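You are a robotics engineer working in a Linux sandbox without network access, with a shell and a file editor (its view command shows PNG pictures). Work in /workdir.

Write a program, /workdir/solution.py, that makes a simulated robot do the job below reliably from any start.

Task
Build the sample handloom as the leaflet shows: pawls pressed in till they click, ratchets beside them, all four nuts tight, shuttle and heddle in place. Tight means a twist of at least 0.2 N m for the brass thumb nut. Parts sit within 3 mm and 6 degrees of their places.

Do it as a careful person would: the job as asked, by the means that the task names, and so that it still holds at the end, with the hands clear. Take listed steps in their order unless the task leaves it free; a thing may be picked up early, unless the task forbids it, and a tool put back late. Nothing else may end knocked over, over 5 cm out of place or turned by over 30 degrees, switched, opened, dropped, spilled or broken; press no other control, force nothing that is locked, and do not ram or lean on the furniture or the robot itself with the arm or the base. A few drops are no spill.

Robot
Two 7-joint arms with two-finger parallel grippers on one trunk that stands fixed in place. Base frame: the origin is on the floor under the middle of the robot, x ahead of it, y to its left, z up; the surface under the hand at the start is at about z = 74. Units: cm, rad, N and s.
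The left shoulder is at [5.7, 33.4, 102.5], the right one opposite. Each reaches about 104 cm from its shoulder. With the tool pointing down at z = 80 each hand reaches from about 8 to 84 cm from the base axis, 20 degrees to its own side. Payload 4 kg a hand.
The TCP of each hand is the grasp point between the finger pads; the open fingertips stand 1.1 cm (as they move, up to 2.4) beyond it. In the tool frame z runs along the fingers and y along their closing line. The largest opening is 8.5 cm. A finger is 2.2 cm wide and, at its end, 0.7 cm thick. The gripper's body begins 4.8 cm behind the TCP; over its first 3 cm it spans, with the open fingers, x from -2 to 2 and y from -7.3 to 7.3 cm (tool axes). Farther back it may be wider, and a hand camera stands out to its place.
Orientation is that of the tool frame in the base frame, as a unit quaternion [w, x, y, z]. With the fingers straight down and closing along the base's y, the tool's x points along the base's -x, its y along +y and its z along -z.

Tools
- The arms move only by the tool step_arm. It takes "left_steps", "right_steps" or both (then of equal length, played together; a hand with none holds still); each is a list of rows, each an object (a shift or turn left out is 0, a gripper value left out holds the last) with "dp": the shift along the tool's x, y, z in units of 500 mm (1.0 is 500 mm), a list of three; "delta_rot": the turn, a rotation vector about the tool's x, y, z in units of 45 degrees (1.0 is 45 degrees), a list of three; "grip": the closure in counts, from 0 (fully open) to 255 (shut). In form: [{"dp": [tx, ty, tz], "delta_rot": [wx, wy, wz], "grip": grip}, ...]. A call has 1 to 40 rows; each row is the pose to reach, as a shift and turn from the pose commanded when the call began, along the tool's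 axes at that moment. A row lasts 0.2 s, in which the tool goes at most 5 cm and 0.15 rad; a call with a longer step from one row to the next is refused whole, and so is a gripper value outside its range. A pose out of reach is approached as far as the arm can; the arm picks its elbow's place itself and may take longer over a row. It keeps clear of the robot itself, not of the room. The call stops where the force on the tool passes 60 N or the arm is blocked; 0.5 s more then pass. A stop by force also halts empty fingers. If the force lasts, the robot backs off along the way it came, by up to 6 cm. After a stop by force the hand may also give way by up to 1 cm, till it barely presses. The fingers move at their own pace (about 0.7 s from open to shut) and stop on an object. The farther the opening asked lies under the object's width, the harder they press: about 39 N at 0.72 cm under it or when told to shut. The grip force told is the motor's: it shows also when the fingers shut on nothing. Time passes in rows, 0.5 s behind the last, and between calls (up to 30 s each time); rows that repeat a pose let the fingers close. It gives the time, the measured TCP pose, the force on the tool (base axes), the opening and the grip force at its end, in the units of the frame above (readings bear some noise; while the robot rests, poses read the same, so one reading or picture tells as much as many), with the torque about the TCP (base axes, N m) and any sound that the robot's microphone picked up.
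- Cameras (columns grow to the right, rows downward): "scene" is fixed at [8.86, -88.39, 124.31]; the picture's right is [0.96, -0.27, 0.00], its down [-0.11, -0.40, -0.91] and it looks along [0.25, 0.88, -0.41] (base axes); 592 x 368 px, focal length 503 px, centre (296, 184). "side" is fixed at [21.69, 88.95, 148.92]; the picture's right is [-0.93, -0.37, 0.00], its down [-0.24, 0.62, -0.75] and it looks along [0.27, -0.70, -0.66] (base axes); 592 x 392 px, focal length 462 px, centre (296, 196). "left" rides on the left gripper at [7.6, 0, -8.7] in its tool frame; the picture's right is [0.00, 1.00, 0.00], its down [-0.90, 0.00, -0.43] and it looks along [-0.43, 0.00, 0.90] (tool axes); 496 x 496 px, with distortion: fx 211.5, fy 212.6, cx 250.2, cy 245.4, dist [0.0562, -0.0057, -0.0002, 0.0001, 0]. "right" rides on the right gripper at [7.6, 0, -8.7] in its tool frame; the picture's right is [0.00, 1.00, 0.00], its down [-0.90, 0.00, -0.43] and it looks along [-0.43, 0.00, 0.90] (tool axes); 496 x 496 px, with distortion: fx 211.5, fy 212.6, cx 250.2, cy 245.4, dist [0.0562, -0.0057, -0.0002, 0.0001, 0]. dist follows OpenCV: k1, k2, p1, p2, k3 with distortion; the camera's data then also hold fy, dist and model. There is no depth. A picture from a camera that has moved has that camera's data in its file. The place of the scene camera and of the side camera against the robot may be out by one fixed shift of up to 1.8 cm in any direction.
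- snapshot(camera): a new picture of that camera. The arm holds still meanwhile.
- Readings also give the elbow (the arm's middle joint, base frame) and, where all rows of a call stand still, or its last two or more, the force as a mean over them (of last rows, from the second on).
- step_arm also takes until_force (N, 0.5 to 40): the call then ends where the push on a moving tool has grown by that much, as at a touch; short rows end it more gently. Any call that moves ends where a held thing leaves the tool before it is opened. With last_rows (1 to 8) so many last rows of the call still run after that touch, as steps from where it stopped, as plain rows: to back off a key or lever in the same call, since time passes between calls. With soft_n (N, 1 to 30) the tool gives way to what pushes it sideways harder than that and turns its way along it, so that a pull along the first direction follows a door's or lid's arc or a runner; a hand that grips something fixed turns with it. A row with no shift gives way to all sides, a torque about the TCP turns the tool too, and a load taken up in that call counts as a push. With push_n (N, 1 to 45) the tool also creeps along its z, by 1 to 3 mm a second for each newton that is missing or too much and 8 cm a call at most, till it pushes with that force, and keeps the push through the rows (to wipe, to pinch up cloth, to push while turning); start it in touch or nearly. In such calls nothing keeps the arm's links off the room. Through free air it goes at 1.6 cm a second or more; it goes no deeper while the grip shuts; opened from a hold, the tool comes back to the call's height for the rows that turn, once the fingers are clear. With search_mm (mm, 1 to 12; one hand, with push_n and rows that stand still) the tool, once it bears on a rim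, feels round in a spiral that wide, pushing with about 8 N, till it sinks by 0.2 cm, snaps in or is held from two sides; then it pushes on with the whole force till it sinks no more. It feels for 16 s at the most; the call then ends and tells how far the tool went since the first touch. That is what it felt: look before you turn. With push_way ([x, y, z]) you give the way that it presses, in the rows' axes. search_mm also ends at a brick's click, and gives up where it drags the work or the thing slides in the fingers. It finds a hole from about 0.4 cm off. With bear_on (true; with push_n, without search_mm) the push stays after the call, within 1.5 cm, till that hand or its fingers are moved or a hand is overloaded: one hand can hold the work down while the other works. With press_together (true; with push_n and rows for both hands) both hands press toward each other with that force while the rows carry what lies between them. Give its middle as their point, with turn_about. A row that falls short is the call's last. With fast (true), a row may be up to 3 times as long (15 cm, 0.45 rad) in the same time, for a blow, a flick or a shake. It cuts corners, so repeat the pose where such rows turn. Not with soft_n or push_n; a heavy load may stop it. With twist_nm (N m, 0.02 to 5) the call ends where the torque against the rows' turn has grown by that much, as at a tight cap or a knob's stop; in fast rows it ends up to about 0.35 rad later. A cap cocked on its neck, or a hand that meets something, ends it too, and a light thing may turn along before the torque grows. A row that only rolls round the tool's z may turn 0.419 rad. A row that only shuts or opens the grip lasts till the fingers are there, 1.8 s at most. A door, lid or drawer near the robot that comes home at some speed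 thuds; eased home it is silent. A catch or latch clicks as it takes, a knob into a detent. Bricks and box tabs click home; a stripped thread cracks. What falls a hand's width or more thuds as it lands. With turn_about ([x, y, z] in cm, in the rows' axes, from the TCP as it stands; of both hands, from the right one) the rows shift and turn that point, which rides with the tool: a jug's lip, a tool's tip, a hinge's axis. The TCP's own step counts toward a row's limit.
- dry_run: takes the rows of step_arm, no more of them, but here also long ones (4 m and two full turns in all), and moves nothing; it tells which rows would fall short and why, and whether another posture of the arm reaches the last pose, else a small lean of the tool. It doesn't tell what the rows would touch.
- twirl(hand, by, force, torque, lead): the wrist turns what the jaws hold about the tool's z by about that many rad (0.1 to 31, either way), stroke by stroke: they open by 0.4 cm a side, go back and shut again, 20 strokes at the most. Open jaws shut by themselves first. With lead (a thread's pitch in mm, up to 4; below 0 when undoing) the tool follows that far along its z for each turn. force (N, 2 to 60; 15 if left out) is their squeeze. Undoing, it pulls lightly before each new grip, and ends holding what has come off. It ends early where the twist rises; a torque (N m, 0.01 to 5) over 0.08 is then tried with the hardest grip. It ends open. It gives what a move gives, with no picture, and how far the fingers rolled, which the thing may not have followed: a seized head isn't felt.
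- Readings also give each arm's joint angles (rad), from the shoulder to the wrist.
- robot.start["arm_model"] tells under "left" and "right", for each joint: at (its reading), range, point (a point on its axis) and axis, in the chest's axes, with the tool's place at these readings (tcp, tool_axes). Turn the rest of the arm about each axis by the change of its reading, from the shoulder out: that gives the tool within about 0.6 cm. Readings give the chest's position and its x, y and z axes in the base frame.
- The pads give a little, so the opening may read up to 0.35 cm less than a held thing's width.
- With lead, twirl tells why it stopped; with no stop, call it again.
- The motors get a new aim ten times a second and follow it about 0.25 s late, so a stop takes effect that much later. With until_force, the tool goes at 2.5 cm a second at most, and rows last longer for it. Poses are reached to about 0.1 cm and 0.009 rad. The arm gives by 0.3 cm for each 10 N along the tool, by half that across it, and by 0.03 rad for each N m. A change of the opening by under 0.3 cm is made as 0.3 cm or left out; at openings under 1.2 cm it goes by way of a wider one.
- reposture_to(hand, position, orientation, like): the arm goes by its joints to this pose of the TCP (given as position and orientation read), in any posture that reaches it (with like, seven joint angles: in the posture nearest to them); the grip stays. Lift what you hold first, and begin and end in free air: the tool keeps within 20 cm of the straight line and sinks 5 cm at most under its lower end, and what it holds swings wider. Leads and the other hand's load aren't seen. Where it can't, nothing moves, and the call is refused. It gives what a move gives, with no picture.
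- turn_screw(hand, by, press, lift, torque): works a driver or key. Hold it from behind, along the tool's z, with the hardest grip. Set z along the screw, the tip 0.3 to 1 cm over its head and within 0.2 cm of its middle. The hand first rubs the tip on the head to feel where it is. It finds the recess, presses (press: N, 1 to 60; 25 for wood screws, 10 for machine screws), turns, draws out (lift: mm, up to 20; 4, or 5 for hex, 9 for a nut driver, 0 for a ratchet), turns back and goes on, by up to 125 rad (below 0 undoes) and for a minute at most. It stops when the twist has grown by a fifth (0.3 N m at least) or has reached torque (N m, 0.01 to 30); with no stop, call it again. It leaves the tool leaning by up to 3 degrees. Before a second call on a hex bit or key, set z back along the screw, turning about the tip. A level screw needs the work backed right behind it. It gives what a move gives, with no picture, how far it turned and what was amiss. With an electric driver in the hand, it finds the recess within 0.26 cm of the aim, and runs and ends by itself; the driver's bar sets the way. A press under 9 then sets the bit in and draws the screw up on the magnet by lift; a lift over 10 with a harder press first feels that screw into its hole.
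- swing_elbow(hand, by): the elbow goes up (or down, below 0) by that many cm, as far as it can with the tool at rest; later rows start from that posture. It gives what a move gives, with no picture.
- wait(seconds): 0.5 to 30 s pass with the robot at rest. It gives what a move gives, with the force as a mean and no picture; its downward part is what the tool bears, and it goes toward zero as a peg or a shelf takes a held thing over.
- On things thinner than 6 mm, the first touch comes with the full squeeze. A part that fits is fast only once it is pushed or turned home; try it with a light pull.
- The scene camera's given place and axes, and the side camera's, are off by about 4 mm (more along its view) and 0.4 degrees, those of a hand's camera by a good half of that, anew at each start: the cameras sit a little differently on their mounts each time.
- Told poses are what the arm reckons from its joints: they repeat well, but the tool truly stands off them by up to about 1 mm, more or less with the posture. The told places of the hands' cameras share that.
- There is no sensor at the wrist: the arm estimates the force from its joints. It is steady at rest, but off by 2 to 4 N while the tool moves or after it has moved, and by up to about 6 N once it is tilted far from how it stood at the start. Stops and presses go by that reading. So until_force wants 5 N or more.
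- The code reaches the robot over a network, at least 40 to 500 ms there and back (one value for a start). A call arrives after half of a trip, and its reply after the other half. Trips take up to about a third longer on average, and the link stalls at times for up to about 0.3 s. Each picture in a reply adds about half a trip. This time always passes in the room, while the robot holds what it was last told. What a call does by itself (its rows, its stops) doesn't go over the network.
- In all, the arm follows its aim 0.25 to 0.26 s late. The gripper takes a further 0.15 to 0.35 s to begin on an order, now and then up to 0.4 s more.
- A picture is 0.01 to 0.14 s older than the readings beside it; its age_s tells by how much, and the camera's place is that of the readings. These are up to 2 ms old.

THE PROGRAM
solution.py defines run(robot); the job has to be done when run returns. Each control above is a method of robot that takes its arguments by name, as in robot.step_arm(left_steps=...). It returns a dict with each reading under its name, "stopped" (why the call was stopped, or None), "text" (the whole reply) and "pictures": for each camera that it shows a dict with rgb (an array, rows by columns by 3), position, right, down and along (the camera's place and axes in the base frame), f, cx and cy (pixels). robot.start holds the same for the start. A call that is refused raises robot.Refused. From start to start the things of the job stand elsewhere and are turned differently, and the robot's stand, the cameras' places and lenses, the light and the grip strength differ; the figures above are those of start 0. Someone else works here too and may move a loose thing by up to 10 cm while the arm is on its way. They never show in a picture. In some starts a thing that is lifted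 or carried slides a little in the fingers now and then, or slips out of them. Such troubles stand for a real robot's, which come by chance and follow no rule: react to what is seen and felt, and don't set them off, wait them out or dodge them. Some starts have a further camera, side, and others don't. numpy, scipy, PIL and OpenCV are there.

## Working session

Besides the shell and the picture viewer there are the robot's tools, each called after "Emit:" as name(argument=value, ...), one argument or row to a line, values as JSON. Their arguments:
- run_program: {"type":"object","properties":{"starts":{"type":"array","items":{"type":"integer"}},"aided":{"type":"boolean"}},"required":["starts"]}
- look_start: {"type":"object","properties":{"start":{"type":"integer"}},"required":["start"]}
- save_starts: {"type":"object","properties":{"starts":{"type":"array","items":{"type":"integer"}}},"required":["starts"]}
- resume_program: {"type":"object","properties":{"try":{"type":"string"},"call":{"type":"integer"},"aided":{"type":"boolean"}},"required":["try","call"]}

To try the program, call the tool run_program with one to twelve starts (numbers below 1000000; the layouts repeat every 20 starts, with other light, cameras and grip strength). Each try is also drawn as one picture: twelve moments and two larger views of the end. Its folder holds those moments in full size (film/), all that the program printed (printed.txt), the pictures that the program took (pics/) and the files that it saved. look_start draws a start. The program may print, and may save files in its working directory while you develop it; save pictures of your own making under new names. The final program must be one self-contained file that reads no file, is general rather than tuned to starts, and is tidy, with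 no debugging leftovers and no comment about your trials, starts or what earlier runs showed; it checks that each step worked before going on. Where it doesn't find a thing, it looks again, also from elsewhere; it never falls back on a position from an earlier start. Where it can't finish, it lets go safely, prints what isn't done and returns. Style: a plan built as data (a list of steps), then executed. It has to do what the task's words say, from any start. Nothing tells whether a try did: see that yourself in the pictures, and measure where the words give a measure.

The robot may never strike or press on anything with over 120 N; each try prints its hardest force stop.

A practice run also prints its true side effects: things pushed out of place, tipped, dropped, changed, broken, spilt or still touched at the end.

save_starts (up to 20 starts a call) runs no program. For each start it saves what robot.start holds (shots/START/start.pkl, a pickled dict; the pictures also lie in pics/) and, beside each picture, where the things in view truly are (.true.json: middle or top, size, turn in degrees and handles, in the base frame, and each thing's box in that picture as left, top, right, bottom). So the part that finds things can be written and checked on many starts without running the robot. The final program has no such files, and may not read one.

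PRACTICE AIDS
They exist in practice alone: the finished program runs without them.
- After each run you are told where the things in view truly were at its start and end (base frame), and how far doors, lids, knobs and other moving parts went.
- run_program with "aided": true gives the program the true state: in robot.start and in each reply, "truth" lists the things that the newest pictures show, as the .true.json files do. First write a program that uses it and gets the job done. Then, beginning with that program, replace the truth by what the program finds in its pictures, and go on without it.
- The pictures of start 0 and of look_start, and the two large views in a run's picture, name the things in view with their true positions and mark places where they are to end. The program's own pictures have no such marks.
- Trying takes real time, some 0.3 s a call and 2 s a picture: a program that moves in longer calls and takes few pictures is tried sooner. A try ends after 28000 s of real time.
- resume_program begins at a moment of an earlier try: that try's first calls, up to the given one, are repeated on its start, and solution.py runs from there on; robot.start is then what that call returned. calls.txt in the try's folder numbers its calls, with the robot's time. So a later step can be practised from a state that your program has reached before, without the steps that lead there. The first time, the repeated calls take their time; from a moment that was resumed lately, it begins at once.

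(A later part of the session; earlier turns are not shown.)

```bash
cd /workdir; cat src/e_kinds.py src/f_find.py
```

```text
# ---------------------------------------------------------------- the kinds of part

@dataclass
class Hold:
    """A way to take a part: the point between the pads, the line they close on, how far the tips may pass it."""
    point: tuple
    axis: np.ndarray
    width: float
    bites: tuple
    cost: float = 0.0


@dataclass(eq=False)
class Kind:
    """Twins are the turns that leave a part as it was, flips those that only leave it looking much the same.

    Rests are the ways it may lie, the right way up first. The core is what has the materials' colours.
    The entry is how far over its seat it first meets the loom.
    """
    name: str
    shape: Shape
    materials: dict
    twins: list
    flips: list
    rests: list
    holds: list
    entry: float = 0.0
    core: Solids = None

    def __post_init__(self):
        core = self.core or self.shape.solids
        points = np.random.default_rng(0).uniform(self.shape.skin.min(0) - 1.2, self.shape.skin.max(0) + 1.2, (9000, 3))
        distance = core.distance(points)
        self.inside, self.around = points[distance < -0.1][:100], points[(distance > 0.45) & (distance < 1.1)][:160]
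        self.outward = unit(np.column_stack([core.distance(self.around + 0.1 * axis) - core.distance(self.around)
                                             for axis in (X, Y, Z)]))
        self.ups = np.array([(rest @ twin)[2, :3] for rest in self.rests for twin in self.twins])
        self.small = self.shape.size < 10

    def tidied(self, T):
        """The same pose, with a round part spun so that its frame lies as level as it can."""
        if self.shape is BEAM:
            return frame(T[:3, 3], T[:3, 1], Z - T[2, 1] * T[:3, 1])
        if self.shape is NUT:
            axis = T[:3, 2] * np.copysign(1, T[2, 2])
            return frame(T[:3, 3], np.cross(Z, axis) if tilt_of(axis) > 0.5 else Y, axis)
        return T


def turns(axis, step):
    return [turn(axis, angle) for angle in range(0, 360, step)]


def either_end_up(poses):
    return poses + [turn(X, 180) @ T for T in poses]


SAME = [np.eye(4)]
HALF_TURNS = SAME + [turn(axis, 180) for axis in (Z, X, Y)]
ANY_FACE = SAME + [turn(X, 90), turn(X, -90), turn(Y, 90), turn(Y, -90), turn(X, 180)]
LEANS = [T for angle in (45, 25, 65) for T in (turn(X, angle), turn(Y, angle), turn(X, 90) @ turn(Z, angle))]
DARK = {"dark wood": 1, "pale wood": 0.04}

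BASES = Kind("base", BASE, {"pale wood": 1, "brass": 0.5}, SAME, HALF_TURNS[:2], SAME,
             [Hold((-9.75, 1, -0.8), X, 5.5, (0.3,))], core=BASE.solids[~BASE.solids.is_rod])
PAWLS = Kind("pawl", PAWL, {"red": 1, "orange": 0.3}, either_end_up(turns(Z, 90)), turns(Z, 30)[:3], ANY_FACE[:2],
             [Hold((0, 0, 0.4), Y, 1.2, (0.9, 0.3, -0.1)), Hold((0, 0, 1.7), Y, 1.2, (0.9, 0.3, -0.1, -0.4), 1)], 1.1)
CHEEKS = Kind("cheek", CHEEK, {"red wood": 1, "red": 0.8, "orange": 0.6, "dark wood": 0.5, "pale wood": 0.15},
              turns(Z, 180), HALF_TURNS[::2], ANY_FACE[:2],
              [Hold((0, 0, 1.5), Y, 2.0, (1.4, 0.8, 0.3)), Hold((4.6, 0, 0.5), Y, 2.0, (1.2,), 3),
               Hold((7.3, 0, 0.5), Y, 2.0, (1.2,), 6), Hold((11, 0, 0.5), Y, 2.0, (1.2,), 8),
               Hold((7.3, 0, 0), Z, 5.0, (0.6, 0.1, -0.2), 4), Hold((11.2, 0, 0), Z, 5.0, (0.6, 0.1, -0.2), 6)], 8.2)
CLOTH_BEAMS, WARP_BEAMS = (Kind(name, BEAM, {material: 1}, turns(Y, 10), HALF_TURNS[:2], SAME,
                                [Hold((0, y, 0), X, 3.05, (0.9, 0.5), abs(y + 2)) for y in (-2, -7, 4)], 1.6, rod(Y, 8.6, 1.53))
                           for name, material in (("cloth beam", "green"), ("warp beam", "cream")))
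BEARINGS = Kind("bearing block", BEARING, DARK, SAME, HALF_TURNS, ANY_FACE,
                [Hold((-1.5, 0, 0), Y, 2.0, (0.35, 0, -0.3)), Hold((-2.1, 0, 0), Y, 2.0, (0.35, 0), 0.4),
                 Hold((0, 0, 0), Y, 2.0, (0.35, 0, -0.3), 1), Hold((1.6, 0, 0), Y, 2.0, (0.35, 0), 1.5),
                 Hold((0, 0, 0), X, 5.8, (0.35, 0, -0.3), 3)], 3.2)
NUTS = Kind("thumb nut", NUT, {"brass": 1}, either_end_up(turns(Z, 30)),
            SAME + [turn(axis, 50 * s) for axis in (X, Y) for s in SIDES], ANY_FACE[:2],
            [Hold((0, 0, 0), Y, 2.56, (0.3, 0, -0.3))], 1.8)
POSTS = Kind("heddle block", POST, DARK, SAME, [shift(0, 0, 0.65) @ T @ shift(0, 0, -0.65) for T in HALF_TURNS], ANY_FACE,
             [Hold((0, 0, 1.1), X, 3.6, (0.6, 0.2, -0.2)), Hold((0, 0, 1.1), Y, 2.0, (0.6, 0.2), 0.7),
              Hold((0, 0, -0.2), X, 3.6, (0.6, 0.2), 1), Hold((0, 0, 0), Z, 5.4, (0.6, 0.2), 2)], 1.3)
SHUTTLES = Kind("shuttle", SHUTTLE, {"orange": 1, "red wood": 0.5, "red": 0.5}, HALF_TURNS,
                SAME + [turn(Y, 35 * s) for s in SIDES], ANY_FACE[:4:3],
                [Hold((0, y, 0), X, 2.6, (0.55, 0.3), y) for y in (0, 4, 7.5, 11.5)] + [Hold((0, 6, 0), Z, 1.25, (0.3,), 8)],
                0.6, box(0.95, 10, 0.5))
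HEDDLES = Kind("heddle", HEDDLE, {"grey": 1, "cream": 1, "dark wood": 0.6, "pale wood": 0.15}, HALF_TURNS, SAME, ANY_FACE[:4:3],
               [Hold((0, 0, 3.7), X, 1.2, (0.7,)), Hold((0, 7, 3.7), X, 1.2, (0.7,), 6), Hold((0, 6.5, 3.7), Z, 1.4, (-0.2,), 4)],
               3.4, box(0.5, 10.15, 3))


# ---------------------------------------------------------------- finding things

SURE = 0.55

# Each material against the tray's felt: mean and spread of log green, log red/green and log blue/green.
MATERIALS = {
    "felt": [((0, 0, 0), (0.3, 0.07, 0.05)), ((-0.7, -0.08, -0.03), (0.3, 0.1, 0.07))],
    "pale wood": [((1.1, -0.27, -0.46), (0.25, 0.05, 0.06)), ((0.6, -0.2, -0.52), (0.35, 0.06, 0.09))],
    "dark wood": [((0.35, -0.22, -0.27), (0.3, 0.09, 0.08)), ((-0.25, -0.12, -0.38), (0.4, 0.1, 0.11))],
    "red wood": [((0.5, 0.1, -0.7), (0.3, 0.08, 0.16)), ((-0.25, 0.12, -0.72), (0.35, 0.1, 0.17))],
    "brass": [((0.6, -0.22, -0.88), (0.45, 0.1, 0.14)), ((1.5, -0.45, -0.6), (0.25, 0.1, 0.2))],
    "cream": [((1.2, -0.39, -0.26), (0.25, 0.04, 0.04))],
    "green": [((0.7, -1.1, -0.25), (0.35, 0.12, 0.06))],
    "orange": [((0.25, 0.42, -0.9), (0.25, 0.1, 0.16))],
    "red": [((-0.3, 0.7, -0.38), (0.35, 0.16, 0.12))],
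    "grey": [((-0.3, -0.45, -0.1), (0.6, 0.1, 0.08)), ((1.3, -0.48, -0.12), (0.4, 0.07, 0.07))],
}


def material_map(view, materials):
    """How likely each pixel is to show one of the materials, which come with weights."""
    r, g, b = np.moveaxis(view.smooth, 2, 0)
    if view.likelihoods is None:
        felt = view.smooth[(b > 0.85 * g) & (r > 1.5 * g) & (r < 2.6 * g) & (g > 20)]
        felt = np.median(np.r_[felt, np.tile((90, 48, 51), (200, 1))], axis=0)
        red, green, blue = np.moveaxis(np.log((view.smooth + 8) / np.float32(felt + 8)), 2, 0)
        odds = {}
        for name, modes in MATERIALS.items():
            odds[name] = 0
            for mean, spread in modes:
                off = [(tone - m) / s for tone, m, s in zip((green, red - green, blue - green), mean, spread)]
                off[1] = np.where(r > 246, np.maximum(off[1], 0), off[1])
                odds[name] += (1 + sum(o * o for o in off) / 5) ** -4 / float(np.prod(spread) * len(modes))
        total = sum(odds.values())
        view.likelihoods = {name: np.float16(odd / total) for name, odd in odds.items()}
    return sum(weight * np.float32(view.likelihoods[name]) for name, weight in materials.items())


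def placed(poses, points):
    return points @ poses[:, :3, :3].transpose(0, 2, 1) + poses[:, None, :3, 3]


class Hull:
    """The places in a region that have a kind's colours in all pictures that show them."""

    def __init__(self, kind, views, region, solids):
        self.step = 0.4 if kind.small else 0.55
        self.low, high = np.array(region, float)
        axes = [np.arange(a, b, self.step, dtype=np.float32) for a, b in zip(self.low, high)]
        self.filled = np.zeros([len(axis) + 2 for axis in axes], np.float32)
        points = np.stack(np.meshgrid(*axes, indexing="ij"), -1).reshape(-1, 3)
        maps = [material_map(view, kind.materials) for view in views]
        votes = [np.float32((image > 0.3) - 1.5 * (view.likelihoods["felt"] > 0.9)) for view, image in zip(views, maps)]
        kept, values = [], []
        for batch in np.array_split(points, len(points) // 20000 + 1):
            batch = batch[sum(view.sample(view.project(batch), vote) for view, vote in zip(views, votes)) > 1.2]
            total, seen = np.zeros((2, len(batch)))
            for view, image in zip(views, maps):
                shows = view.shows(batch, solids)
                total += shows * np.log(0.12 + view.sample(view.project(batch), image))
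                seen += shows
            value = np.clip(np.exp(total / np.maximum(seen, 1)) - 0.12, 0, 1) * seen ** 2 / (seen ** 2 + 1)
            kept.append(batch[value > 0.08])
            values.append(value[value > 0.08])
        self.points = np.concatenate(kept)
        self.filled.flat[self.cells(self.points)] = np.concatenate(values)

    def cells(self, points):
        index = ((points - self.low) / self.step + 1.5).astype(int)
        return np.ravel_multi_index(np.moveaxis(index, -1, 0), self.filled.shape, mode="clip")

    def at(self, points):
        return self.filled.ravel()[self.cells(points)]

    def score(self, kind, poses):
        """How well the kind fills the hull in each pose, lying low, and leaves none of it at its sides."""
        inside = placed(poses, kind.inside)
        beside = np.abs(poses[:, 2, :3] @ kind.outward.T) < 0.7
        left_over = (self.at(placed(poses, kind.around)) * beside).sum(1) / beside.sum(1)
        raised = np.clip(inside[..., 2].min(1) - TABLE_Z - BOARD_THICK - 0.3, 0, 1.5)
        return self.at(inside).mean(1) - 0.8 * left_over - 0.1 * kind.small * raised

    def best_pose(self, kind, rest, chance, near=None, tilting=False):
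        """The best score and pose, level unless it may be tilting, from random tries that are improved round by round."""
        weights = np.float64(self.at(self.points)) ** 3
        if near is not None:
            weights *= np.exp(-(norm(self.points - near, axis=1) / 2) ** 2)
        count, size = 1000 if near is not None else 3000, kind.shape.size
        poses, axes = np.tile(rest, (count, 1, 1)), np.array([tilting, tilting, 1])
        angles = np.c_[chance.normal(0, 0.3, (count, 2)), chance.uniform(0, 7, count)]
        poses[:, :3, :3] = Rotation.from_euler("xyz", angles * axes).as_matrix() @ rest[:3, :3]
        poses[:, :3, 3] = (chance.choice(self.points, count, p=weights / weights.sum())
                           - np.einsum("nij,nj->ni", poses[:, :3, :3], chance.choice(kind.inside, count)))
        for keep, spread in zip((50, 30, 20, 10, 6, 3, 2), np.geomspace(0.3 * size + 0.3, 0.2, 7)):
            scores = self.score(kind, poses).reshape(count, -1)
            best = np.argsort(-scores.max(1))[:keep]
            poses = np.repeat(poses.reshape(count, -1, 4, 4)[best, scores.argmax(1)[best]], 400 // keep, axis=0)
            steps = chance.normal(0, spread, (len(poses), 6)) * chance.random((len(poses), 6)) ** 2
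            steps[::400 // keep], count = 0, keep
            poses[:, :3, :3] = Rotation.from_rotvec(1.5 * steps[:, 3:] * axes / size).as_matrix() @ poses[:, :3, :3]
            poses[:, :3, 3] += steps[:, :3]
        scores = self.score(kind, poses)
        return scores.max(), poses[scores.argmax()]

    def erase(self, kind, pose):
        """Empties the hull round a part and for a little way over it."""
        solids = kind.shape.solids.moved(pose)
        inside = np.min([solids.distance(self.points - lift * Z) for lift in (0, 1, 2)], axis=0) < 0.6
        self.filled.flat[self.cells(self.points[inside])] = 0
        self.points = self.points[~inside]


def clearest(views, shape, T, solids, count=5):
    """The pictures that show most of a shape."""
    skin = apply(T, shape.skin[::len(shape.skin) // 40 + 1])
    merits = np.array([view.shows(skin, solids).mean() / norm(view.eye - T[:3, 3]) for view in views])
    return [views[i] for i in np.argsort(-merits)[:count] if merits[i] >= 0.4 * merits.max()]


def levelled(kind, T):
    """The nearest pose in which the kind lies as it would on a level top, and how far off that is."""
    up = T[:3, :3] @ kind.ups[np.argmax(kind.ups @ T[2, :3])]
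    return nudged(T, np.r_[unit(np.cross(up, Z)) * np.radians(tilt_of(up)), 0, 0, 0]), tilt_of(up)


def buried(kind, T, solids):
    """The share of a part's core that would lie inside other things."""
    return np.mean(solids.distance(apply(T, kind.inside)) < -0.05)


def settle(kind, views, guesses, solids, hull=None):
    """The best fit from several guesses, their look-alike turns, and jolts of the best so far while it is poor."""
    fits, floors = [], solids.floors()

    def attempt(guess, turns_by=10 if kind.small else 0.5 + 4 * kind.shape.long_axis, axes=None, reaches=(6, 4, 3, 2)):
        fit = fit_pose(views, kind.shape, guess, solids, leeway(turns_by, 1, guess if axes is None else axes), reaches)
        sunk = max(0, -0.3 - floors.distance(apply(fit.pose, kind.shape.skin[::7])).min())
        filling = hull.score(kind, fit.pose[None])[0] if hull else 0
        fit.merit = fit.worth() + 0.4 * filling + 0.02 * (tilt_of(fit.pose[:3, 2]) < 30)
        fit.merit -= 0.5 * sunk + max(0, buried(kind, fit.pose, solids) - 0.2)
        fits.append(fit)
        return fit

    def best():
        return max(fits, key=lambda fit: fit.merit)

    for guess in guesses:
        attempt(guess, (2, 2, 15), np.eye(4))
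    jolts = [shift(0.7 * s * axis) for axis in (X, Y, Z) for s in SIDES]
    jolts += [turn(axis, 28 * s) for axis in (X, Y, Z) for s in SIDES if kind.small]
    for _ in range(5):
        before = best()
        for flip, slide in itertools.product(kind.flips, kind.shape.slides()):
            attempt(before.pose @ flip @ slide)
        if best().merit > before.merit + 0.04:
            continue
        if best().support > 0.68:
            break
        middle = best().pose
        for jolt in jolts:
            attempt(middle @ jolt)
        if best().merit < before.merit + 0.025:
            break
    level, off = levelled(kind, best().pose)
    if off < (18 if kind is NUTS else 12):
        fit = attempt(level, (0.1, 0.1, 15), np.eye(4), (4, 3, 2, 2))
        nothing_to_lean_on = solids.room(apply(fit.pose, kind.shape.skin) + 0.5 * Z) > 0.3
        fit.merit += 0.2 if kind is NUTS and nothing_to_lean_on else 0.03
    return best()


def believable(kind, fit, solids):
    """Whether a fit is good enough for a part, which also neither floats nor sticks in something else."""
    room = solids.room(apply(fit.pose, kind.shape.skin)) if len(solids) else 0
    lodged = -(1 if kind.small else 2.5) < room < 1 and buried(kind, fit.pose, solids) < 0.5
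    return lodged and fit.support > (0.42 if kind.small else SURE)


def with_lowest(kind, guesses):
    """The guesses, and each of them let down to the table."""
    return guesses + [shift(0, 0, TABLE_Z + 0.5 - apply(T, kind.shape.skin)[:, 2].min()) @ T for T in guesses]


def fit_long(kind, hull, guesses, views, solids, chance):
    """How a long part lies in the hull: level as in one of the guesses, or else aslant on other things."""
    fit = settle(kind, views, with_lowest(kind, guesses), solids, hull)
    if fit.support > 0.58 or kind.shape is BASE:
        return fit
    aslant = [hull.best_pose(kind, rest, chance, tilting=True)[1] for rest in kind.rests * 3]
    return settle(kind, views, [fit.pose] + aslant, solids, hull)


def identify(kinds, hull, pose, views, solids, chance):
    """Which of some small kinds lies at a place of the hull, and how: on one of its faces, or else leaning."""
    options = []

    def attempt(kind, rests):
        rated = [hull.best_pose(kind, rest, chance, pose[:3, 3]) for rest in rests]
        guesses = [T for value, T in rated if value > max(value for value, _ in rated) - 0.3]
        options.append((kind, settle(kind, views, with_lowest(kind, guesses), solids, hull)))
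        if DEBUG: fit = options[-1][1]; print('    ', kind.name, ypr(pose), '->', ypr(fit.pose), '%.2f %.2f' % (fit.merit, fit.support), fit.count)  #dbg
        return options[-1][1].support > 0.63

    if not any(attempt(kind, kind.rests) for kind in kinds * 3):
        any(attempt(kind, [lean]) for lean in LEANS for kind in kinds if kind is not NUTS)
    return max(options, key=lambda option: option[1].merit)


def hunt(wanted, views, region, solids):
    """Finds parts of one colour in a region, given as its lowest and highest corner. Wanted lists their kinds."""
    hull, chance = Hull(wanted[0], views, region, solids), np.random.default_rng(len(views))
    wanted, found = list(wanted), []
    for _ in range(len(wanted) + 4):
        if not wanted or len(hull.points) < 20:
            break
        rated = sorted(((*hull.best_pose(kind, rest, chance), kind) for kind in dict.fromkeys(wanted)
                        for rest in (kind.rests[:1] if kind.small else kind.rests)), key=lambda option: -option[0])
        score, pose, kind = rated[0]
        if score < 0.03:
            break
        near = solids.near(pose[:3, 3], 30)
        clear = clearest(views, kind.shape, pose, near)
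        if kind.small:
            other, fit = identify([option[2] for option in rated], hull, pose, clear, near, chance)
        else:
            other, fit = kind, fit_long(kind, hull, [option[1] for option in rated], clear, near, chance)
        if DEBUG: print('  hunt', kind.name, '%.2f' % score, ypr(pose), '->', ypr(fit.pose), '%.2f' % fit.support, fit.count, hull.score(other, fit.pose[None]), believable(other, fit, near))  #dbg
        if hull.score(other, fit.pose[None])[0] > 0.06 and believable(other, fit, near):
            kind, pose = other, fit.pose
            wanted.remove(kind)
            found.append((kind, fit))
            solids = solids + kind.shape.solids.moved(pose)
        hull.erase(kind, pose)
    return found
DEBUG=False  #dbg
```

```bash
cd /workdir; cat src/g_bench.py src/k_leaflet.py
```

```text
# ---------------------------------------------------------------- the bench and moving over it

OVER_LOOSE_PARTS = TABLE_Z + 13


@dataclass(eq=False)
class Part:
    kind: Kind
    pose: np.ndarray
    handled: bool = False
    troubles: int = 0
    step: object = None

    def solids(self):
        return self.kind.shape.solids.moved(self.pose)


@dataclass(eq=False)
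class Held(Part):
    """A part in the fingers: its pose in the tool's frame, the pose it was taken from and the edges it showed there."""
    width: float = 0.0
    origin: np.ndarray = None
    trace: Shape = None


class Bench:
    """What is known to stand on the table, and the two hands that work over it, one at a time."""

    def __init__(self, robot):
        self.hands = [Hand(robot, "left"), Hand(robot, "right")]
        self.tray = self.base = self.held = self.waiting = None
        self.loose, self.built = [], []
        self.working = list(self.hands)
        self.trying, self.failed = None, []

    @property
    def hand(self):
        return self.working[0]

    def nearest_hand(self, point):
        """The hand to send to a point: the one that holds something, or else the nearer."""
        return self.hand if self.held else min(self.hands, key=lambda hand: norm(hand.arm.shoulder - point))

    def fixtures(self):
        if self.tray is None:
            return box((15, 150), 120, (TABLE_Z - 10, TABLE_Z + 12))
        return (TABLE + BOARD + HOLDERS + LEAFLET + RAGS).moved(self.tray)

    def loom(self):
        """The base with all that is built on it, as one shape."""
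        return Shape.joined([(BASE, np.eye(4))] + [(part.kind.shape, part.pose) for part in self.built])

    def solids(self, *left_out, with_loom=True):
        out = self.fixtures() + union(part.solids() for part in self.loose if part not in left_out)
        if self.waiting and self.waiting not in left_out:
            out += self.waiting.solids()
        if with_loom and self.base is not None:
            out += (BASE.solids + union(part.solids() for part in self.built if part not in left_out)).moved(self.base)
        return out

    def on_loom(self, T):
        x, y, z = apply(inv(self.base), T[:3, 3])
        return abs(x) < 13 and abs(y) < 15 and z > 1

    def load(self):
        """The solids of what the working hand holds."""
        return self.held.solids().moved(self.hand.pose) if self.held else Solids()

    def skin(self, opening):
        """Points on a hand and what it holds, and the extra room that each wants."""
        points, extra = hand_skin(round(min(opening, WIDE), 1))
        load = apply(self.held.pose, self.held.kind.shape.skin) if self.held else np.zeros((0, 3))
        return np.r_[points, load], np.r_[extra, np.zeros(len(load))]

    def still_held(self):
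        if self.held and self.hand.opening < self.held.width - 0.5:
            raise Slipped(f"a {self.held.kind.name} slipped out of the {self.hand.name} hand")

    def failures_at(self, hand, T):
        """How often this hand has had trouble in about this pose."""
        return sum(who is hand and gap(T, before)[0] < 2 and gap(T, before)[1] < 20 for who, before in self.failed)

    def call_on(self, hand):
        """Sends the other hand to its resting place."""
        for other in self.hands:
            if other is not hand and other in self.working:
                self.rest(other)
        self.working = [hand]

    @contextlib.contextmanager
    def standing_by(self, other):
        """The working hand waits with its part, which counts as a loose one, while the other hand moves round it."""
        hand, held = self.hand, self.held
        part = Part(held.kind, hand.pose @ held.pose)
        self.loose.append(part)
        self.waiting, self.held, self.working = hand, None, [other]
        try:
            yield part
        finally:
            self.loose.remove(part)
            self.waiting, self.held, self.working = None, held, [hand]

    def rest(self, hand):
        self.travel(hand, shift(14, 69 * hand.side, 103) @ turn(Z, 90 * hand.side) @ DOWN)

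    def route(self, hand, goal, opening):
        """The lowest clear way to the goal that the joints can follow, in three legs: up, across and down."""
        joints = hand.arm.posture(goal, 0.05)
        if joints is None:
            raise Trouble(f"the {hand.name} hand cannot reach that far")
        solids, (points, extra) = self.solids(), self.skin(max(opening, hand.opening))
        lowest = min(goal[2, 3], hand.pose[2, 3])
        if not self.held and norm((goal - hand.pose)[:2, 3]) > 6:
            lowest = max(lowest, OVER_LOOSE_PARTS)

        def room(T):
            return solids.room(apply(T, points), extra)

        for wanted, draw_in in itertools.product((1.5, 0.5), (0, 4, 9)):
            tries = 0
            for z in np.arange(lowest, 114, 2.0):
                start, end = (self.over(hand, T, z, draw_in) for T in (hand.pose, goal))
                across = hand.crossing(start, end, joints)
                if any(room(T) < wanted for T in across[::-1] + [start]):
                    continue
                legs = between(hand.pose, start, 2), across, between(end, goal, 2.5)
                path = sum(legs, [])
                if draw_in and any(room(T) < max(0, min(wanted, room(goal), room(hand.pose)) - 0.1) for T in path):
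                    continue
                if hand.arm.track(path, hand.joints)[1] > min(0.03, hand.arm.margin(hand.joints) - 0.01):
                    return legs, joints
                tries += 1
                if tries == 3:
                    break
        return None, joints

    @staticmethod
    def over(hand, T, z, draw_in):
        """A pose raised to at least z, and drawn in towards the middle of the arm's reach."""
        out = apply(T, WRIST_POINT)[:2] - hand.arm.shoulder[:2]
        return shift(*(unit(out) * draw_in * np.sign(45 - norm(out))), 0) @ at_height(T, max(z, T[2, 3]))

    def travel(self, hand, goal, opening=None):
        """Takes the tool to the goal, clear of all that is known."""
        for _ in range(3):
            legs, joints = self.route(hand, goal, opening or hand.opening)
            for leg in legs or ():
                if leg is not legs[1] and len(leg) == 1 and gap(hand.pose, leg[0])[0] < 0.15:
                    continue
                stopped = hand.play(leg, opening if leg is legs[1] else None)
                self.still_held()
                if "force" in (stopped or "") or norm(hand.force) > 20:
                    self.failed.append((hand, goal))
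                    raise Trouble(f"the {hand.name} arm met something on its way")
                if stopped:
                    break
            if legs and not stopped and gap(hand.pose, goal)[1] < 2:
                return
            self.unwind(hand, goal, joints)
        self.failed.append((hand, goal))
        raise Trouble(f"the {hand.name} arm finds no way")

    def unwind(self, hand, goal, joints):
        """Goes by the joints, high over the bench, where no straight way suits the wrist."""
        DBG('  unwind', hand.name, ypr(hand.pose), ypr(goal))  #dbg
        start, end = (self.over(hand, T, 102, 10) for T in (hand.pose, goal))
        hand.move(self.over(hand, hand.pose, 92, 1))
        hand.move(start)
        like = hand.arm.solve(end, joints)
        hand.reposture(end, like if hand.arm.margin(like) > 0.1 else joints)
        self.still_held()

    def lookout(self, hand, target, distance, apart_from=(), near=None, sight=None, slant=15, broadside=np.zeros(3)):
        """A tool pose whose camera has a clear sight of the target, from another side than the given views.

        Broadside is the line of a long thing, which is best seen from across it.
        """
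        solids = self.solids()
        near = hand.pose if near is None else near
        now = hand.arm.posture(near, 0)
        points, extra = self.skin(hand.opening)
        aim = CAMERA[:3, :3] @ unit(np.array([0, -0.12, 1]))
        options = []
        for yaw, pitch, roll, farther in itertools.product(range(0, 360, 30), (-35, -18, 0, 18), (-24, 0, 24), (0, 5, 11)):
            T = turn(Z, yaw) @ turn(Y, -pitch) @ turn(X, roll) @ DOWN
            ray = T[:3, :3] @ aim
            T[:3, 3] = target - (distance + farther) * ray - T[:3, :3] @ CAMERA[:3, 3]
            spread = min([np.degrees(norm(ray - unit(target - view.eye))) for view in apart_from] + [34])
            cost = gap(near, T)[1] / 60 + abs(tilt_of(-ray) - slant) / 15 + farther / 6 + (34 - spread) / 6
            options.append((cost + 4 * (abs(ray @ broadside) + abs(T[:3, 0] @ broadside)), T))
        best = None
        around = target + np.array([(1, 1, 0.7), (1, -1, 0.7), (-1, 1, 0.7), (-1, -1, 0.7)])
        for cost, T in sorted(options, key=lambda option: option[0]):
            if best is not None and cost > best[0]:
                break
            joints = hand.arm.posture(T, 0.05)
            if hand.arm.margin(joints) < 0.25 or solids.room(apply(T, points), extra) < 1.5:
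                continue
            cost += 4 * (sight or solids).hides(around, apply(T, CAMERA[:3, 3])).mean()
            cost += 3 * self.failures_at(hand, T) + (0 if now is None else abs(joints - now).max() / 3)
            if best is None or cost < best[0]:
                best = cost, T
        if best is None:
            raise Trouble(f"the {hand.name} hand cannot get a sight of that place")
        return best[1]

    def look_at(self, hand, target, distance, **options):
        self.call_on(hand)
        self.travel(hand, self.lookout(hand, np.asarray(target, float), distance, **options))
        view = hand.look()
        view.blockers += self.load()
        return view


# ---------------------------------------------------------------- the leaflet

ENDS, FLANKS = {"back": 1, "front": -1}, {"left": 1, "right": -1}


def facing(s):
    return turn(Z, 0 if s > 0 else 180)


PLAN = [
    *(Step(f"{end} pawl", PAWLS, shift(s * SOCKET_X, SOCKET_Y, 1.9), stands_off=0.1, push=30, secure=Builder.press_home)
      for end, s in ENDS.items()),
    *(Step(f"{flank} cheek", CHEEKS, shift(0, t * STUD_Y, 2.5)) for flank, t in FLANKS.items()),
    Step("warp beam", WARP_BEAMS, shift(AXLE_X, 0, 4.72), slack=0.25),
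    Step("cloth beam", CLOTH_BEAMS, shift(-AXLE_X, 0, 4.72), slack=0.25),
    *(Step(f"{end} {flank} bearing block", BEARINGS, shift(s * (STUD_X + 1.8), t * STUD_Y, 5.7) @ facing(s),
           slack=0.7, swivel=(-1.8, 0, 0)) for flank, t in FLANKS.items() for end, s in ENDS.items()),
    *(Step(f"{end} {flank} nut", NUTS, shift(s * STUD_X, t * STUD_Y, 7.2), stands_off=0.62, secure=Builder.tighten)
      for flank, t in FLANKS.items() for end, s in ENDS.items()),
    *(Step(f"{flank} heddle block", POSTS, shift(0, t * STUD_Y, 6.4) @ facing(t)) for flank, t in FLANKS.items()),
    Step("shuttle", SHUTTLES, shift(SHUTTLE_X, 0, 4.75), slack=0.25),
    Step("heddle", HEDDLES, shift(0, 0, 10.2), edge_first=True),
]


def run(robot):
    builder = Builder(robot, PLAN)
    try:
        builder.survey()
        builder.draw_base_near()
        while builder.to_do:
            builder.install(builder.to_do[0])
            DBG('time', builder.hand.reply['time_s'], 'cpu', time.process_time(), 'MB', resource.getrusage(0).ru_maxrss // 1024)  #dbg
            if not builder.to_do:
                builder.audit()
    except (Trouble, Unfinished) as reason:
        print(f"Stopped: {reason}. Not done: {', '.join(step.name for step in builder.to_do) or 'the last check'}.")
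    try:
        builder.stand_clear()
    except Trouble as reason:
        print(f"The hands are not clear: {reason}.")
```

```bash
cd /workdir; cat src/h_plan.py
```

```text
# ---------------------------------------------------------------- choosing grasps

STANDOFF = 4.0
LET_GO = 0.8
PUSH_GAP = 1.7
NEVER = 1e3


@dataclass(eq=False)
class Grasp:
    """The tool's pose in a held part's frame, and the poses from which closing the fingers leads to it."""
    hold: Hold
    tool: np.ndarray
    approaches: np.ndarray
    cost: float


@functools.lru_cache(None)
def grasps_of(kind):
    """All grasps of a kind in which only the pads meet it."""
    out = []
    for hold in kind.holds:
        points, extra = hand_skin(round(hold.width + LET_GO, 1))
        pivot = shift(0, 0, finger_tip(hold.width) - 0.7)
        for side, around, (rank, bite) in itertools.product(SIDES, turns(hold.axis, 15), enumerate(hold.bites)):
            way = around[:3, :3] @ np.roll(hold.axis, 1)
            tool = frame(hold.point + way * (bite - finger_tip(hold.width)), side * hold.axis, way)
            if kind.shape.solids.room(apply(tool, points), extra) > 0.15:
                askew = [tool @ pivot @ turn(X, 10 * s) @ inv(pivot) for s in SIDES if kind is not BASES]
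                askew = [T for T in askew if kind.shape.solids.room(apply(T, points), extra) > 0.08]
                out.append(Grasp(hold, tool, np.array([tool] + askew), hold.cost + 0.4 * rank))
    return out


@dataclass
class Move:
    """One hand's carrying of a part from its start to its end pose, where a taker may have it from the hand."""
    cost: float
    hand: Hand = None
    grasp: Grasp = None
    start: np.ndarray = None
    approach: np.ndarray = None
    opening: float = 0.0
    end: np.ndarray = None
    taker: Hand = None


def leaning(tools, easy, most):
    """The cost of each tool pose's lean from straight down."""
    lean = np.degrees(np.arccos(np.clip(-tools[:, 2, 2], -1, 1)))
    return np.where(lean < most, (lean / easy) ** 1.5, NEVER)


def turning(tools, T):
    """The turn from T to each tool pose, in half turns."""
    return np.arccos(np.clip((np.einsum("nij,ij->n", tools[:, :3, :3], T[:3, :3]) - 1) / 2, -1, 1)) / np.pi


def crowding(solids, T, opening):
    """The cost of how near the open hand comes to other things, here and on its way in."""
    points, extra = hand_skin(round(opening, 1))
    room = solids.room(apply(T, points[::7]), extra[::7], 0.5)
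    for back in (0, 2, STANDOFF):
        if room < 0.06:
            break
        room = min(room, solids.room(apply(T @ shift(0, 0, -back), points), extra, 0.5))
    return NEVER if room < 0.06 else 8 * max(0, 0.33 - room)


class Planner:
    """Finds the easiest move of one part among the things that stand round it, and past a hand that holds it out."""

    def __init__(self, bench, part, *ignored, hands=None, holder=Solids()):
        self.bench, self.part, self.solids = bench, part, bench.solids(part, *ignored)
        self.hands, self.holder, self.known = hands or bench.hands, holder, {}

    def strain(self, hand, T, rise):
        """The cost for an arm of holding the tool here, and of coming down to it."""
        joints = hand.arm.posture(T, 0.08)
        ways_in = [shift(0, 0, rise + 0.5) @ T] + [T @ shift(0, 0, -STANDOFF)] * int(tilt_of(-T[:3, 2]) > 3)
        if joints is None or any(hand.arm.posture(way, 0.08) is None for way in ways_in):
            return NEVER
        stretch = 3 * max(0, 0.7 - joints[3]) + 2 * max(0, 0.4 - hand.arm.margin(joints))
        return stretch + 1.5 * self.bench.failures_at(hand, T)

    def stance(self, hand, T, openings, rise, solids):
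        """The cost of a tool pose with the best of the openings, and that opening."""
        if not hand.arm.spans(T):
            return NEVER, None
        key = np.round(T + 1e-4, 2).tobytes(), openings, rise
            self.known[key] = min((crowding(solids, T, opening) + 0.3 * rank, opening) for rank, opening in enumerate(openings))
        cost, opening = self.known[key]
        if cost < NEVER and (hand, key) not in self.known:
            self.known[hand, key] = cost + self.strain(hand, T, rise)
        return self.known.get((hand, key), NEVER), opening

    def easiest(self, hand, tools, costs, openings, rise, limit, beside=Solids()):
        """Which of the tool poses is cheapest, given what each costs at the least."""
        best, solids = (limit, None, None), self.solids + beside
        for i in np.argsort(costs):
            if costs[i] >= best[0] - 0.05:
                break
            cost, opening = self.stance(hand, tools[i], openings, rise, solids)
            if costs[i] + cost < best[0]:
                best = costs[i] + cost, i, opening
        return best

    def best_move(self, ends=None, end_costs=0, entry=0, easy=30, most=56, limit=25):
        """The cheapest move to one of the end poses, where the tool may lean easily and at most by so many degrees.

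        Without end poses, the cheapest way just to take the part.
        """
        kind, best = self.part.kind, Move(limit)
        if ends is not None and not len(ends):
            return best
        starts, options = self.part.pose @ np.array(kind.twins), []
        for grasp in grasps_of(kind):
            picks = (starts[None] @ grasp.approaches[:, None]).reshape(-1, 4, 4)
            first = leaning(picks, 30, 62) + 1.5 * (np.arange(len(picks)) >= len(starts))
            second = np.zeros(1) if ends is None else leaning(ends @ grasp.tool, easy, most) + end_costs
            options.append((grasp.cost + first.min() + second.min(), grasp, picks, first, second))
        for least, grasp, picks, first, second in sorted(options, key=lambda option: option[0]):
            if least >= best.cost - 0.05:
                break
            width = grasp.hold.width
            for hand in self.hands:
                spent = grasp.cost + 0.4 * (hand not in self.bench.working)
                cost, i, opening = self.easiest(hand, picks, first + 0.3 * turning(picks, hand.pose), (width + 1.4, width + 0.8),
                                                STANDOFF, best.cost - spent - second.min(), self.holder)
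                if i is None:
                    continue
                way, twin = divmod(i, len(starts))
                move = Move(spent + cost, hand, grasp, starts[twin], grasp.approaches[way], opening)
                if ends is not None:
                    puts = ends @ grasp.tool
                    cost, j, _ = self.easiest(hand, puts, second + 0.8 * turning(puts, picks[i]),
                                              (width + LET_GO,), entry + 1.5, best.cost - move.cost)
                    if j is None:
                        continue
                    move.cost, move.end = move.cost + cost, ends[j]
                best = move
        return best

    def can_take(self):
        return self.best_move().hand is not None

    def to_seat(self, seat, limit=25):
        kind = self.part.kind
        if kind is NUTS and tilt_of(self.part.pose[:3, 2]) > 2:
            return Move(NEVER)
        return self.best_move(seat @ np.array(kind.twins), 0, kind.entry, 15, 2 if kind is NUTS else 56, limit)

    def resting_places(self, bound_for, rests, keep_off=0):
        """Free poses on the felt that the hands at the part and at its goal can both reach, with their costs."""
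        kind, tray, here = self.part.kind, self.bench.tray, self.part.pose[:3, 3]
        spots = apply(tray, [(x, y, -BASE_THICK) for x in np.arange(-18, 12, 1.5) for y in np.arange(-42, 40, 2.0)])
        things = self.solids.floors(False)
        free = things.distance(spots + 0.5 * Z)
        costs = np.maximum(0, 5 - free) / 5 + np.maximum(0, 12 - things.distance(spots + 7 * Z)) / 8
        costs += (norm(spots - here, axis=1) + norm(spots - bound_for, axis=1)) / 120
        costs += 2 * (norm(spots - self.bench.base[:3, 3], axis=1) < 12)
        for point, weight in ((here, 0.05), (bound_for, 0.3)):
            shoulder = min((hand.arm.shoulder for hand in self.bench.hands), key=lambda at: norm(at - point))
            costs += weight * np.maximum(0, np.abs(norm((spots - shoulder)[:, :2], axis=1) - 48) - 17)
        for _, before in self.bench.failed:
            costs += 1.5 * (norm((spots - before[:3, 3])[:, :2], axis=1) < 4)
        ends, end_costs, taken = [], [], []
        for i in np.argsort(costs):
            if free[i] < 2 or norm(spots[i] - here) < keep_off or any(norm(spots[i] - other) < 6 for other in taken):
                continue
            count = len(ends)
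            for around, (rest, cost) in itertools.product(turns(Z, 30), rests):
                T = tray @ around @ rest
                T[:3, 3] = spots[i] - Z * (kind.shape.skin @ T[2, :3]).min()
                skin = apply(T, kind.shape.skin)
                if things.room(skin) > 1 and BOARD.moved(tray).distance(skin * (1, 1, 0) + Z * (TABLE_Z + 0.4)).max() < -0.39:
                    ends.append(T)
                    end_costs.append(costs[i] + cost)
            if len(ends) > count:
                taken.append(spots[i])
            if len(taken) == 9:
                break
        return np.array(ends), np.array(end_costs) - min(end_costs, default=0)

    def to_felt(self, seat):
        """A move that sets the part down the right way up, or else so that a next move can do that."""
        kind, tilt = self.part.kind, tilt_of(self.part.pose[:3, 2])
        rests = [(np.eye(4), 0)]
        if kind is NUTS:
            rests += [(turn(Y, angle), abs(angle) / 15) for angle in (-30, -15, 15, 30)]
        elif tilt > 125:
            rests += [(rest, 2) for rest in kind.rests[1:5]]
        elif tilt > 55 and not self.part.handled:
            rests += [(levelled(kind, shift(-self.part.pose[:3, 3]) @ self.part.pose)[0], 5)]

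        def go_on(move):
            then = Planner(self.bench, Part(kind, kind.tidied(levelled(kind, move.end)[0])), self.part)
            onward = then.to_seat(seat, 14)
            if onward.hand is None and tilt_of(then.part.pose[:3, 2]) > 55:
                onward = then.best_move(*then.resting_places(seat[:3, 3], rests[:1]), 1)
                onward.cost += 5
            return onward

        return self.first_of_two(*self.resting_places(seat[:3, 3], rests), go_on)

    def to_other_hand(self, seat):
        """A move that holds a long part out, half righted, so that the other hand can take it to its seat."""
        kind, options, middle = self.part.kind, [], self.bench.tray[:3, 3] * (1, 0.5, 0)
        offers = [shift(middle + (x, 0, 92)) @ around @ turn(kind.shape.long_axis, 45 * s)
                  for x in (-3, -10) for around in turns(Z, 22) for s in SIDES]
        for giver, taker in itertools.permutations(self.hands):
            def go_on(move):
                holder = (gripper(move.grasp.hold.width) + WRIST).moved(move.end @ move.grasp.tool)
                return Planner(self.bench, Part(kind, move.end), self.part, hands=[taker], holder=holder).to_seat(seat, 14)

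            ends = np.array([T for T in offers if T[1, 2] * taker.side > 0.5])
            move = Planner(self.bench, self.part, hands=[giver]).first_of_two(ends, 2 * abs(ends[:, 0, 2]), go_on)
            options.append(replace(move, taker=taker))
        return min(options, key=lambda option: option.cost)

    def first_of_two(self, ends, costs, go_on):
        """The move to one of the end poses that is cheapest together with the move that has to follow it."""
        best = Move(NEVER)
        for tried in range(60):
            move = self.best_move(ends, costs, 1)
            if move.hand is None or move.cost >= best.cost or tried > 5 and best.hand is not None:
                break
            onward = go_on(move)
            if onward.hand is not None:
                move.cost += onward.cost
                best = min(best, move, key=lambda option: option.cost)
            costs = costs + [NEVER * np.allclose(end, move.end) for end in ends]
        return best

    def fingers_behind(self, step):
        """The cost, hand and tool pose of shut fingers that stand behind the part and can push it by a step."""
        way, skin = unit(step), apply(self.part.pose, self.part.kind.shape.skin)
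        rear = skin[skin @ way < (skin @ way).min() + 0.8]
        tip = (rear if self.part.kind.shape.long_axis.any() else skin).mean(0)
        tip += way * ((rear @ way).min() - tip @ way - PUSH_GAP) - Z * min(0.6, self.solids.floors().distance(tip)[0] - 0.3)
        tools = np.array([frame(tip, np.cross(Z, way), Z) @ turn(Y, pitch) @ turn(X, roll) @ around @ DOWN @ shift(0, 0, -finger_tip(0))
                          for pitch, roll, around in itertools.product((0, -20, 20), (0, -20, 20), turns(Z, 90))])
        tools[:, 2, 3] += 0.5 * np.sqrt(1 - np.minimum(tools[:, 2, 2] ** 2, 1))
        costs = leaning(tools, 30, 62) + [max(crowding(self.solids, shift(share * step) @ T, 0) for share in (0.5, 1.2)) for T in tools]
        options = []
        for hand in self.hands:
            reached = np.array([hand.arm.spans(shift(1.2 * step) @ T) for T in tools])
            cost, index, _ = self.easiest(hand, tools, costs + NEVER * ~reached, (0,), STANDOFF, 25, self.part.solids())
            options += [] if index is None else [(cost, hand, tools[index])]
        return min(options, key=lambda option: option[0], default=(NEVER, None, None))

    def to_open_ground(self):
        """The hand, tool pose and step of a push that slides a hemmed-in part to where it is easier to take."""
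        kind, pose, things = self.part.kind, self.part.pose, self.solids.floors(False)
        skin, axis = apply(pose, kind.shape.skin), unit(pose[:3, :3] @ kind.shape.long_axis * (1, 1, 0))
        ways, options = [T[:3, 0] for T in turns(Z, 30)] if kind.small else [axis, -axis], []
        for way, distance in itertools.product(ways, (3, 5, 7.5)):
            step = distance * way
            jammed = min(things.room(skin), 0) - min(things.room(skin + share * step, enough=0) for share in (0.3, 0.6, 1))
            beyond = BOARD.moved(self.bench.tray).distance(at_height(shift(step) @ pose, TABLE_Z)[:3, 3])[0]
            if jammed < 0.9 and beyond < 3:
                then = Planner(self.bench, Part(kind, shift(step) @ pose), self.part).best_move()
                options.append((then.cost + 15 * max(0, jammed - 0.15) + 0.2 * abs(distance - 5), step))
        best = NEVER, None, None, None
        for least, step in sorted(options, key=lambda option: option[0]):
            if least < best[0]:
                cost, hand, tool = self.fingers_behind(step)
                best = min(best, (least + cost, hand, tool, step), key=lambda option: option[0])
        return best[1:]

    def out_of_the_way(self):
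        return self.best_move(*self.resting_places(self.part.pose[:3, 3], [(np.eye(4), 0)], 9), 1)
```

```bash
cd /workdir; cat src/i_look.py
```

```text
# ---------------------------------------------------------------- keeping track of things

# Where to look for the base, as tool positions; then where each hand looks over the tray, and for what.
OVERVIEWS = (((42, -12), (58, -12), (54, 6), (42, 10)), ((34, -26), (50, -28), (62, -2), (34, 0)))
SWEEPS = {"right": ((-15, -12), (-10, -28), (-12, -43), (2, -43), (14, -43), (8, -26)),
          "left": ((-17, 19), (-17, 36), (-4, 42), (-3, 20), (12, 22), (16, 40), (4, 34))}
GROUPS = {"right": ([CLOTH_BEAMS], [WARP_BEAMS], [SHUTTLES], [PAWLS] * 2, [NUTS] * 4),
          "left": ([HEDDLES], [CHEEKS] * 2, [BEARINGS] * 4 + [POSTS] * 2)}


class Finder(Bench):
    """Finds the base and the parts with the hands' cameras."""

    def find_base(self):
        hand, views = self.hands[1], []
        self.call_on(hand)
        for spots in OVERVIEWS:
            for x, y in spots:
                self.travel(hand, shift(x, y, 101) @ turn(Z, -20) @ DOWN, WIDE)
                views.append(hand.look())
            for _, fit in hunt([BASES], views, ((20, -45, TABLE_Z + BOARD_THICK), (90, 40, BASE_Z + 0.1)), Solids()):
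                if fit.support > SURE:
                    self.base = at_height(levelled(BASES, fit.pose)[0], BASE_Z)
                    self.tray = self.base.copy()
                    return
        raise Trouble("the base is not to be seen")

    def calibrate(self, hand, first):
        """Measures the hand's camera against the base, and brings the hand's reckoning into line with it."""
        views, middle = [], self.base[:3, 3]
        for attempt in range(2):
            for yaw in (0, 60, 120, 170):
                near = at_height(shift(middle), 95) @ turn(Z, hand.side * (yaw + 30 * attempt)) @ DOWN
                views.append(self.look_at(hand, middle, 30, apart_from=views, near=near, slant=22))
            seen = fit_mount(views, BASE, self.base, Solids(), 0.05)
            DBG('calibrated', hand.name, ypr(seen), ypr(hand.mount), rate_pose(views, BASE, seen).support)  #dbg
            if rate_pose(views, BASE, seen).support > SURE:
                if first:
                    self.base = at_height(levelled(BASES, seen)[0], BASE_Z)
                    self.tray = self.base.copy()
                hand.correct(self.base[:3, 3] - seen[:3, 3], views)
                return views
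            views, hand.mount[:] = [], np.eye(4)
        raise Trouble(f"the {hand.name} camera does not show the base clearly")

    def region(self, kind, middle, half):
        """The lowest and highest corner of the space round a point in which a part may lie."""
        corners = apply(self.tray, [(x, y, 0) for x in (-23, 28) for y in (-58, 56)])
        low, high = np.maximum(corners.min(0), middle - half), np.minimum(corners.max(0), middle + half)
        on_loom = bool(self.built) and norm((middle - self.base[:3, 3])[:2]) < 25
        return (*low[:2], TABLE_Z), (*high[:2], TABLE_Z + 8 + 3.5 * (kind is HEDDLES) + on_loom * (3.5 if kind.small else 6))

    def sweep(self, hand, slant, offset=0):
        spots = apply(self.tray, [(x + offset, y, -1) for x, y in SWEEPS[hand.name]])
        return [self.look_at(hand, spot, 28, slant=slant) for spot in spots]

    def collect(self, wanted, views, middle, half, likely=None):
        """Adds the parts found to the loose ones, and strikes them off the wanted kinds.

        A likely pose of the first kind is tried before the space round the middle is searched.
        """
        kind, solids, found = wanted[0], self.solids(), []
        guesses = [] if likely is None else [likely]
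        if kind is HEDDLES:
            guesses.append(self.tray @ HEDDLE_IN_RACK)
        for T in guesses:
            fit = settle(kind, clearest(views, kind.shape, T, solids), [T], solids.near(T[:3, 3], 30))
            if fit.support > SURE + 0.07 * kind.small and believable(kind, fit, solids):
                found = [(kind, fit)]
                break
        for kind, fit in found or hunt(wanted, views, self.region(kind, middle, half), solids):
            self.loose.append(Part(kind, kind.tidied(fit.pose)))
            wanted.remove(kind)
            DBG('found', kind.name, ypr(self.loose[-1].pose), fit.support)  #dbg

    def search_tray(self, groups):
        """Looks over the whole tray from new sides till the groups of parts are all found."""
        for slant, offset in ((22, -3), (12, 4)):
            if any(groups):
                views = [view for hand in self.hands for view in self.sweep(hand, slant, offset)]
                views += [self.look_at(self.hand, apply(self.base, (x, 0, 0)), 28) for x in (-14, 2)]
                for wanted in filter(None, groups):
                    self.collect(wanted, views, self.tray[:3, 3], 60)

    def survey(self):
        self.find_base()
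        groups = []
        for hand in self.hands[::-1]:
            views = self.calibrate(hand, first=not groups) + self.sweep(hand, 8)
            for wanted in map(list, GROUPS[hand.name]):
                self.collect(wanted, views, apply(self.tray, (0, 30 * hand.side, 0)), np.array((30, 28, 0)))
                groups.append(wanted)
        self.search_tray(groups)
        for kind in sum(groups, []):
            if not kind.small:
                raise Lost(f"the {kind.name} is not to be found")

    def survey_again(self):
        """Finds all loose parts afresh. One that does not show is still taken to be where it was."""
        known, kinds = self.loose, [part.kind for part in self.loose]
        views = [view for hand in self.hands for view in self.sweep(hand, 15, 2)]
        self.loose = []
        for group in sum(GROUPS.values(), ()):
            wanted = [kind for kind in kinds if kind in group]
            if wanted:
                self.collect(wanted, views, self.tray[:3, 3], 60)
            for kind in wanted:
                found = [part.pose for part in self.loose if part.kind is kind]
                self.loose.append(max((part for part in known if part.kind is kind),
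                                      key=lambda part: min((gap(part.pose, T)[0] for T in found), default=0)))

    def look_closely(self, hand, kind, T, views, slant, **options):
        """Adds a picture of a part from a new side."""
        views.append(self.look_at(hand, T[:3, 3], 20 if kind.small else 25, apart_from=views, slant=slant,
                                  broadside=T[:3, :3] @ kind.shape.long_axis, **options))

    def measure(self, hand, part, near, views):
        """Fits a loose part from pictures taken close by. Returns whether it is about where it was."""
        kind, middle, others = part.kind, part.pose[:3, 3], self.solids(part)
        for slant in (25, 22, 30):
            self.look_closely(hand, kind, part.pose, views, slant, near=near, sight=others)
            if len(views) > 1:
                fit = settle(kind, views, [part.pose], others.near(middle, 30))
                DBG('examined', kind.name, ypr(kind.tidied(fit.pose)), fit.support, len(views))  #dbg
                moved = gap(fit.pose, part.pose)[0]
                needed = SURE if len(views) > 2 and moved < 0.7 else 0.63
                if fit.support > needed and moved < 2.5 and believable(kind, fit, others):
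                    part.pose = kind.tidied(fit.pose)
                    return True
        return False

    def examine(self, hand, part, near):
        """Measures a loose part. Returns the pictures, or None if it had to be sought elsewhere."""
        kind, middle, views = part.kind, part.pose[:3, 3].copy(), []
        if self.measure(hand, part, near, views):
            return views
        self.loose.remove(part)
        wanted = [kind]
        self.collect(wanted, views, middle, 6 + kind.shape.size)
        if not wanted and gap(self.loose[-1].pose, part.pose)[0] < 2.5:
            part.pose, self.loose[-1] = self.loose[-1].pose, part
            return views
        print(f"A {kind.name} is no longer where it was.")
        self.seek(wanted, hand, middle)
        return None

    def seek(self, wanted, hand, middle, likely=None):
        """Looks for a missing part round where it was, and then all over the tray."""
        if wanted:
            spots = [middle * (1, 1, 0) + Z * BASE_Z + 7 * T[:3, 0] for T in turns(Z, 90)]
            views = [self.look_at(hand, spot, 29, slant=12) for spot in spots]
            self.collect(wanted, views, middle, 14 + wanted[0].shape.size, likely)
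        self.search_tray([wanted])
        if wanted:
            raise Lost(f"a {wanted[0].name} is not to be found")

    def follow_loom(self, views, in_front=Solids()):
        """Follows the loom, which slides easily on the felt. Returns whether it is still near where it was."""
        loom, others = self.loom(), self.solids(with_loom=False) + in_front
        jolts = [shift(0.8 * T[:3, 0]) for T in turns(Z, 60)] + [turn(Z, 3 * s) for s in SIDES]
        best = Fit(self.base, 0, 0)
        for jolt in SAME + jolts:
            fit = fit_pose(views, loom, self.base @ jolt, others, ON_BASE_LEVEL, (8, 5, 4, 3, 2, 2))
            best = best_of((best, fit))
            if best.support > 0.6:
                break
        DBG('  base', ypr(best.pose)[:4], 'by', ypr(inv(self.base) @ best.pose)[[0, 1, 3]], best.support, best.count)  #dbg
        if best.support > 0.45:
            self.base = at_height(levelled(BASES, best.pose)[0], BASE_Z)
        return best.support > 0.45

    def find_loom(self):
        """Fits the loom afresh from farther off. Returns the pictures."""
        hand, views = self.nearest_hand(self.base[:3, 3]), []
        for count in (3, 6):
            while len(views) < count:
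                views.append(self.look_at(hand, self.base[:3, 3], 31, apart_from=views[-2:]))
            if self.follow_loom(views):
                return views
            whole = replace(BASES, shape=self.loom(), materials={name: 1 for name in MATERIALS if name != "felt"})
            low, high = self.region(BASES, self.base[:3, 3], 28)
            for _, fit in hunt([whole], views, (low, (*high[:2], BASE_Z + 0.1)), self.solids(with_loom=False)):
                self.base = at_height(levelled(BASES, fit.pose)[0], BASE_Z)
            if self.follow_loom(views):
                return views
        raise Trouble("the loom is not to be found")

    def shown_in(self, part, seat, play, tied):
        """Whether pictures that are tied to the loom show a part in a seat, and the right way round."""
        kind, others = part.kind, self.solids(part).moved(inv(self.base))
        amiss = {POSTS: [turn(Z, 180)], BEARINGS: [turn(Z, 180)],
                 SHUTTLES: [shift(0.3 * s, 0, 0.25 * seat[2, 2]) @ turn(Y, -10 * s * seat[2, 2]) for s in SIDES]}
        fit = max((fit_pose(tied, kind.shape, seat @ change, others, leeway(3, 0.2), (5, 4, 3, 2, 2))
                   for change in kind.shape.slides() + amiss.get(kind, [])), key=Fit.worth)
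        if part in self.loose:
            part.pose = kind.tidied(self.base @ fit.pose)
        distance, angle = gap(seat, fit.pose)
        DBG('  confirm', kind.name, ypr(fit.pose @ inv(seat))[3:], fit.pose[:3, 3] - seat[:3, 3], fit.support, fit.count)  #dbg
        return fit.support > 0.47 and distance < play and angle < {NUTS: 180, SHUTTLES: 5.5}.get(kind, 3.7)

    def lies_in(self, part, seat, play):
        """Whether a part lies in a seat of the loom, by pictures from several sides."""
        hand, views, tied = self.hand, [self.hand.look()], []
        for slant in (38, 30, 42, None):
            if self.follow_loom(views[-1:]):
                tied.append(views[-1].moved(inv(self.base)))
            if len(tied) > 1 and self.shown_in(part, seat, play, tied):
                return True
            if slant:
                self.look_closely(hand, part.kind, self.base @ seat, views, slant, sight=self.solids(part))
        return False
```

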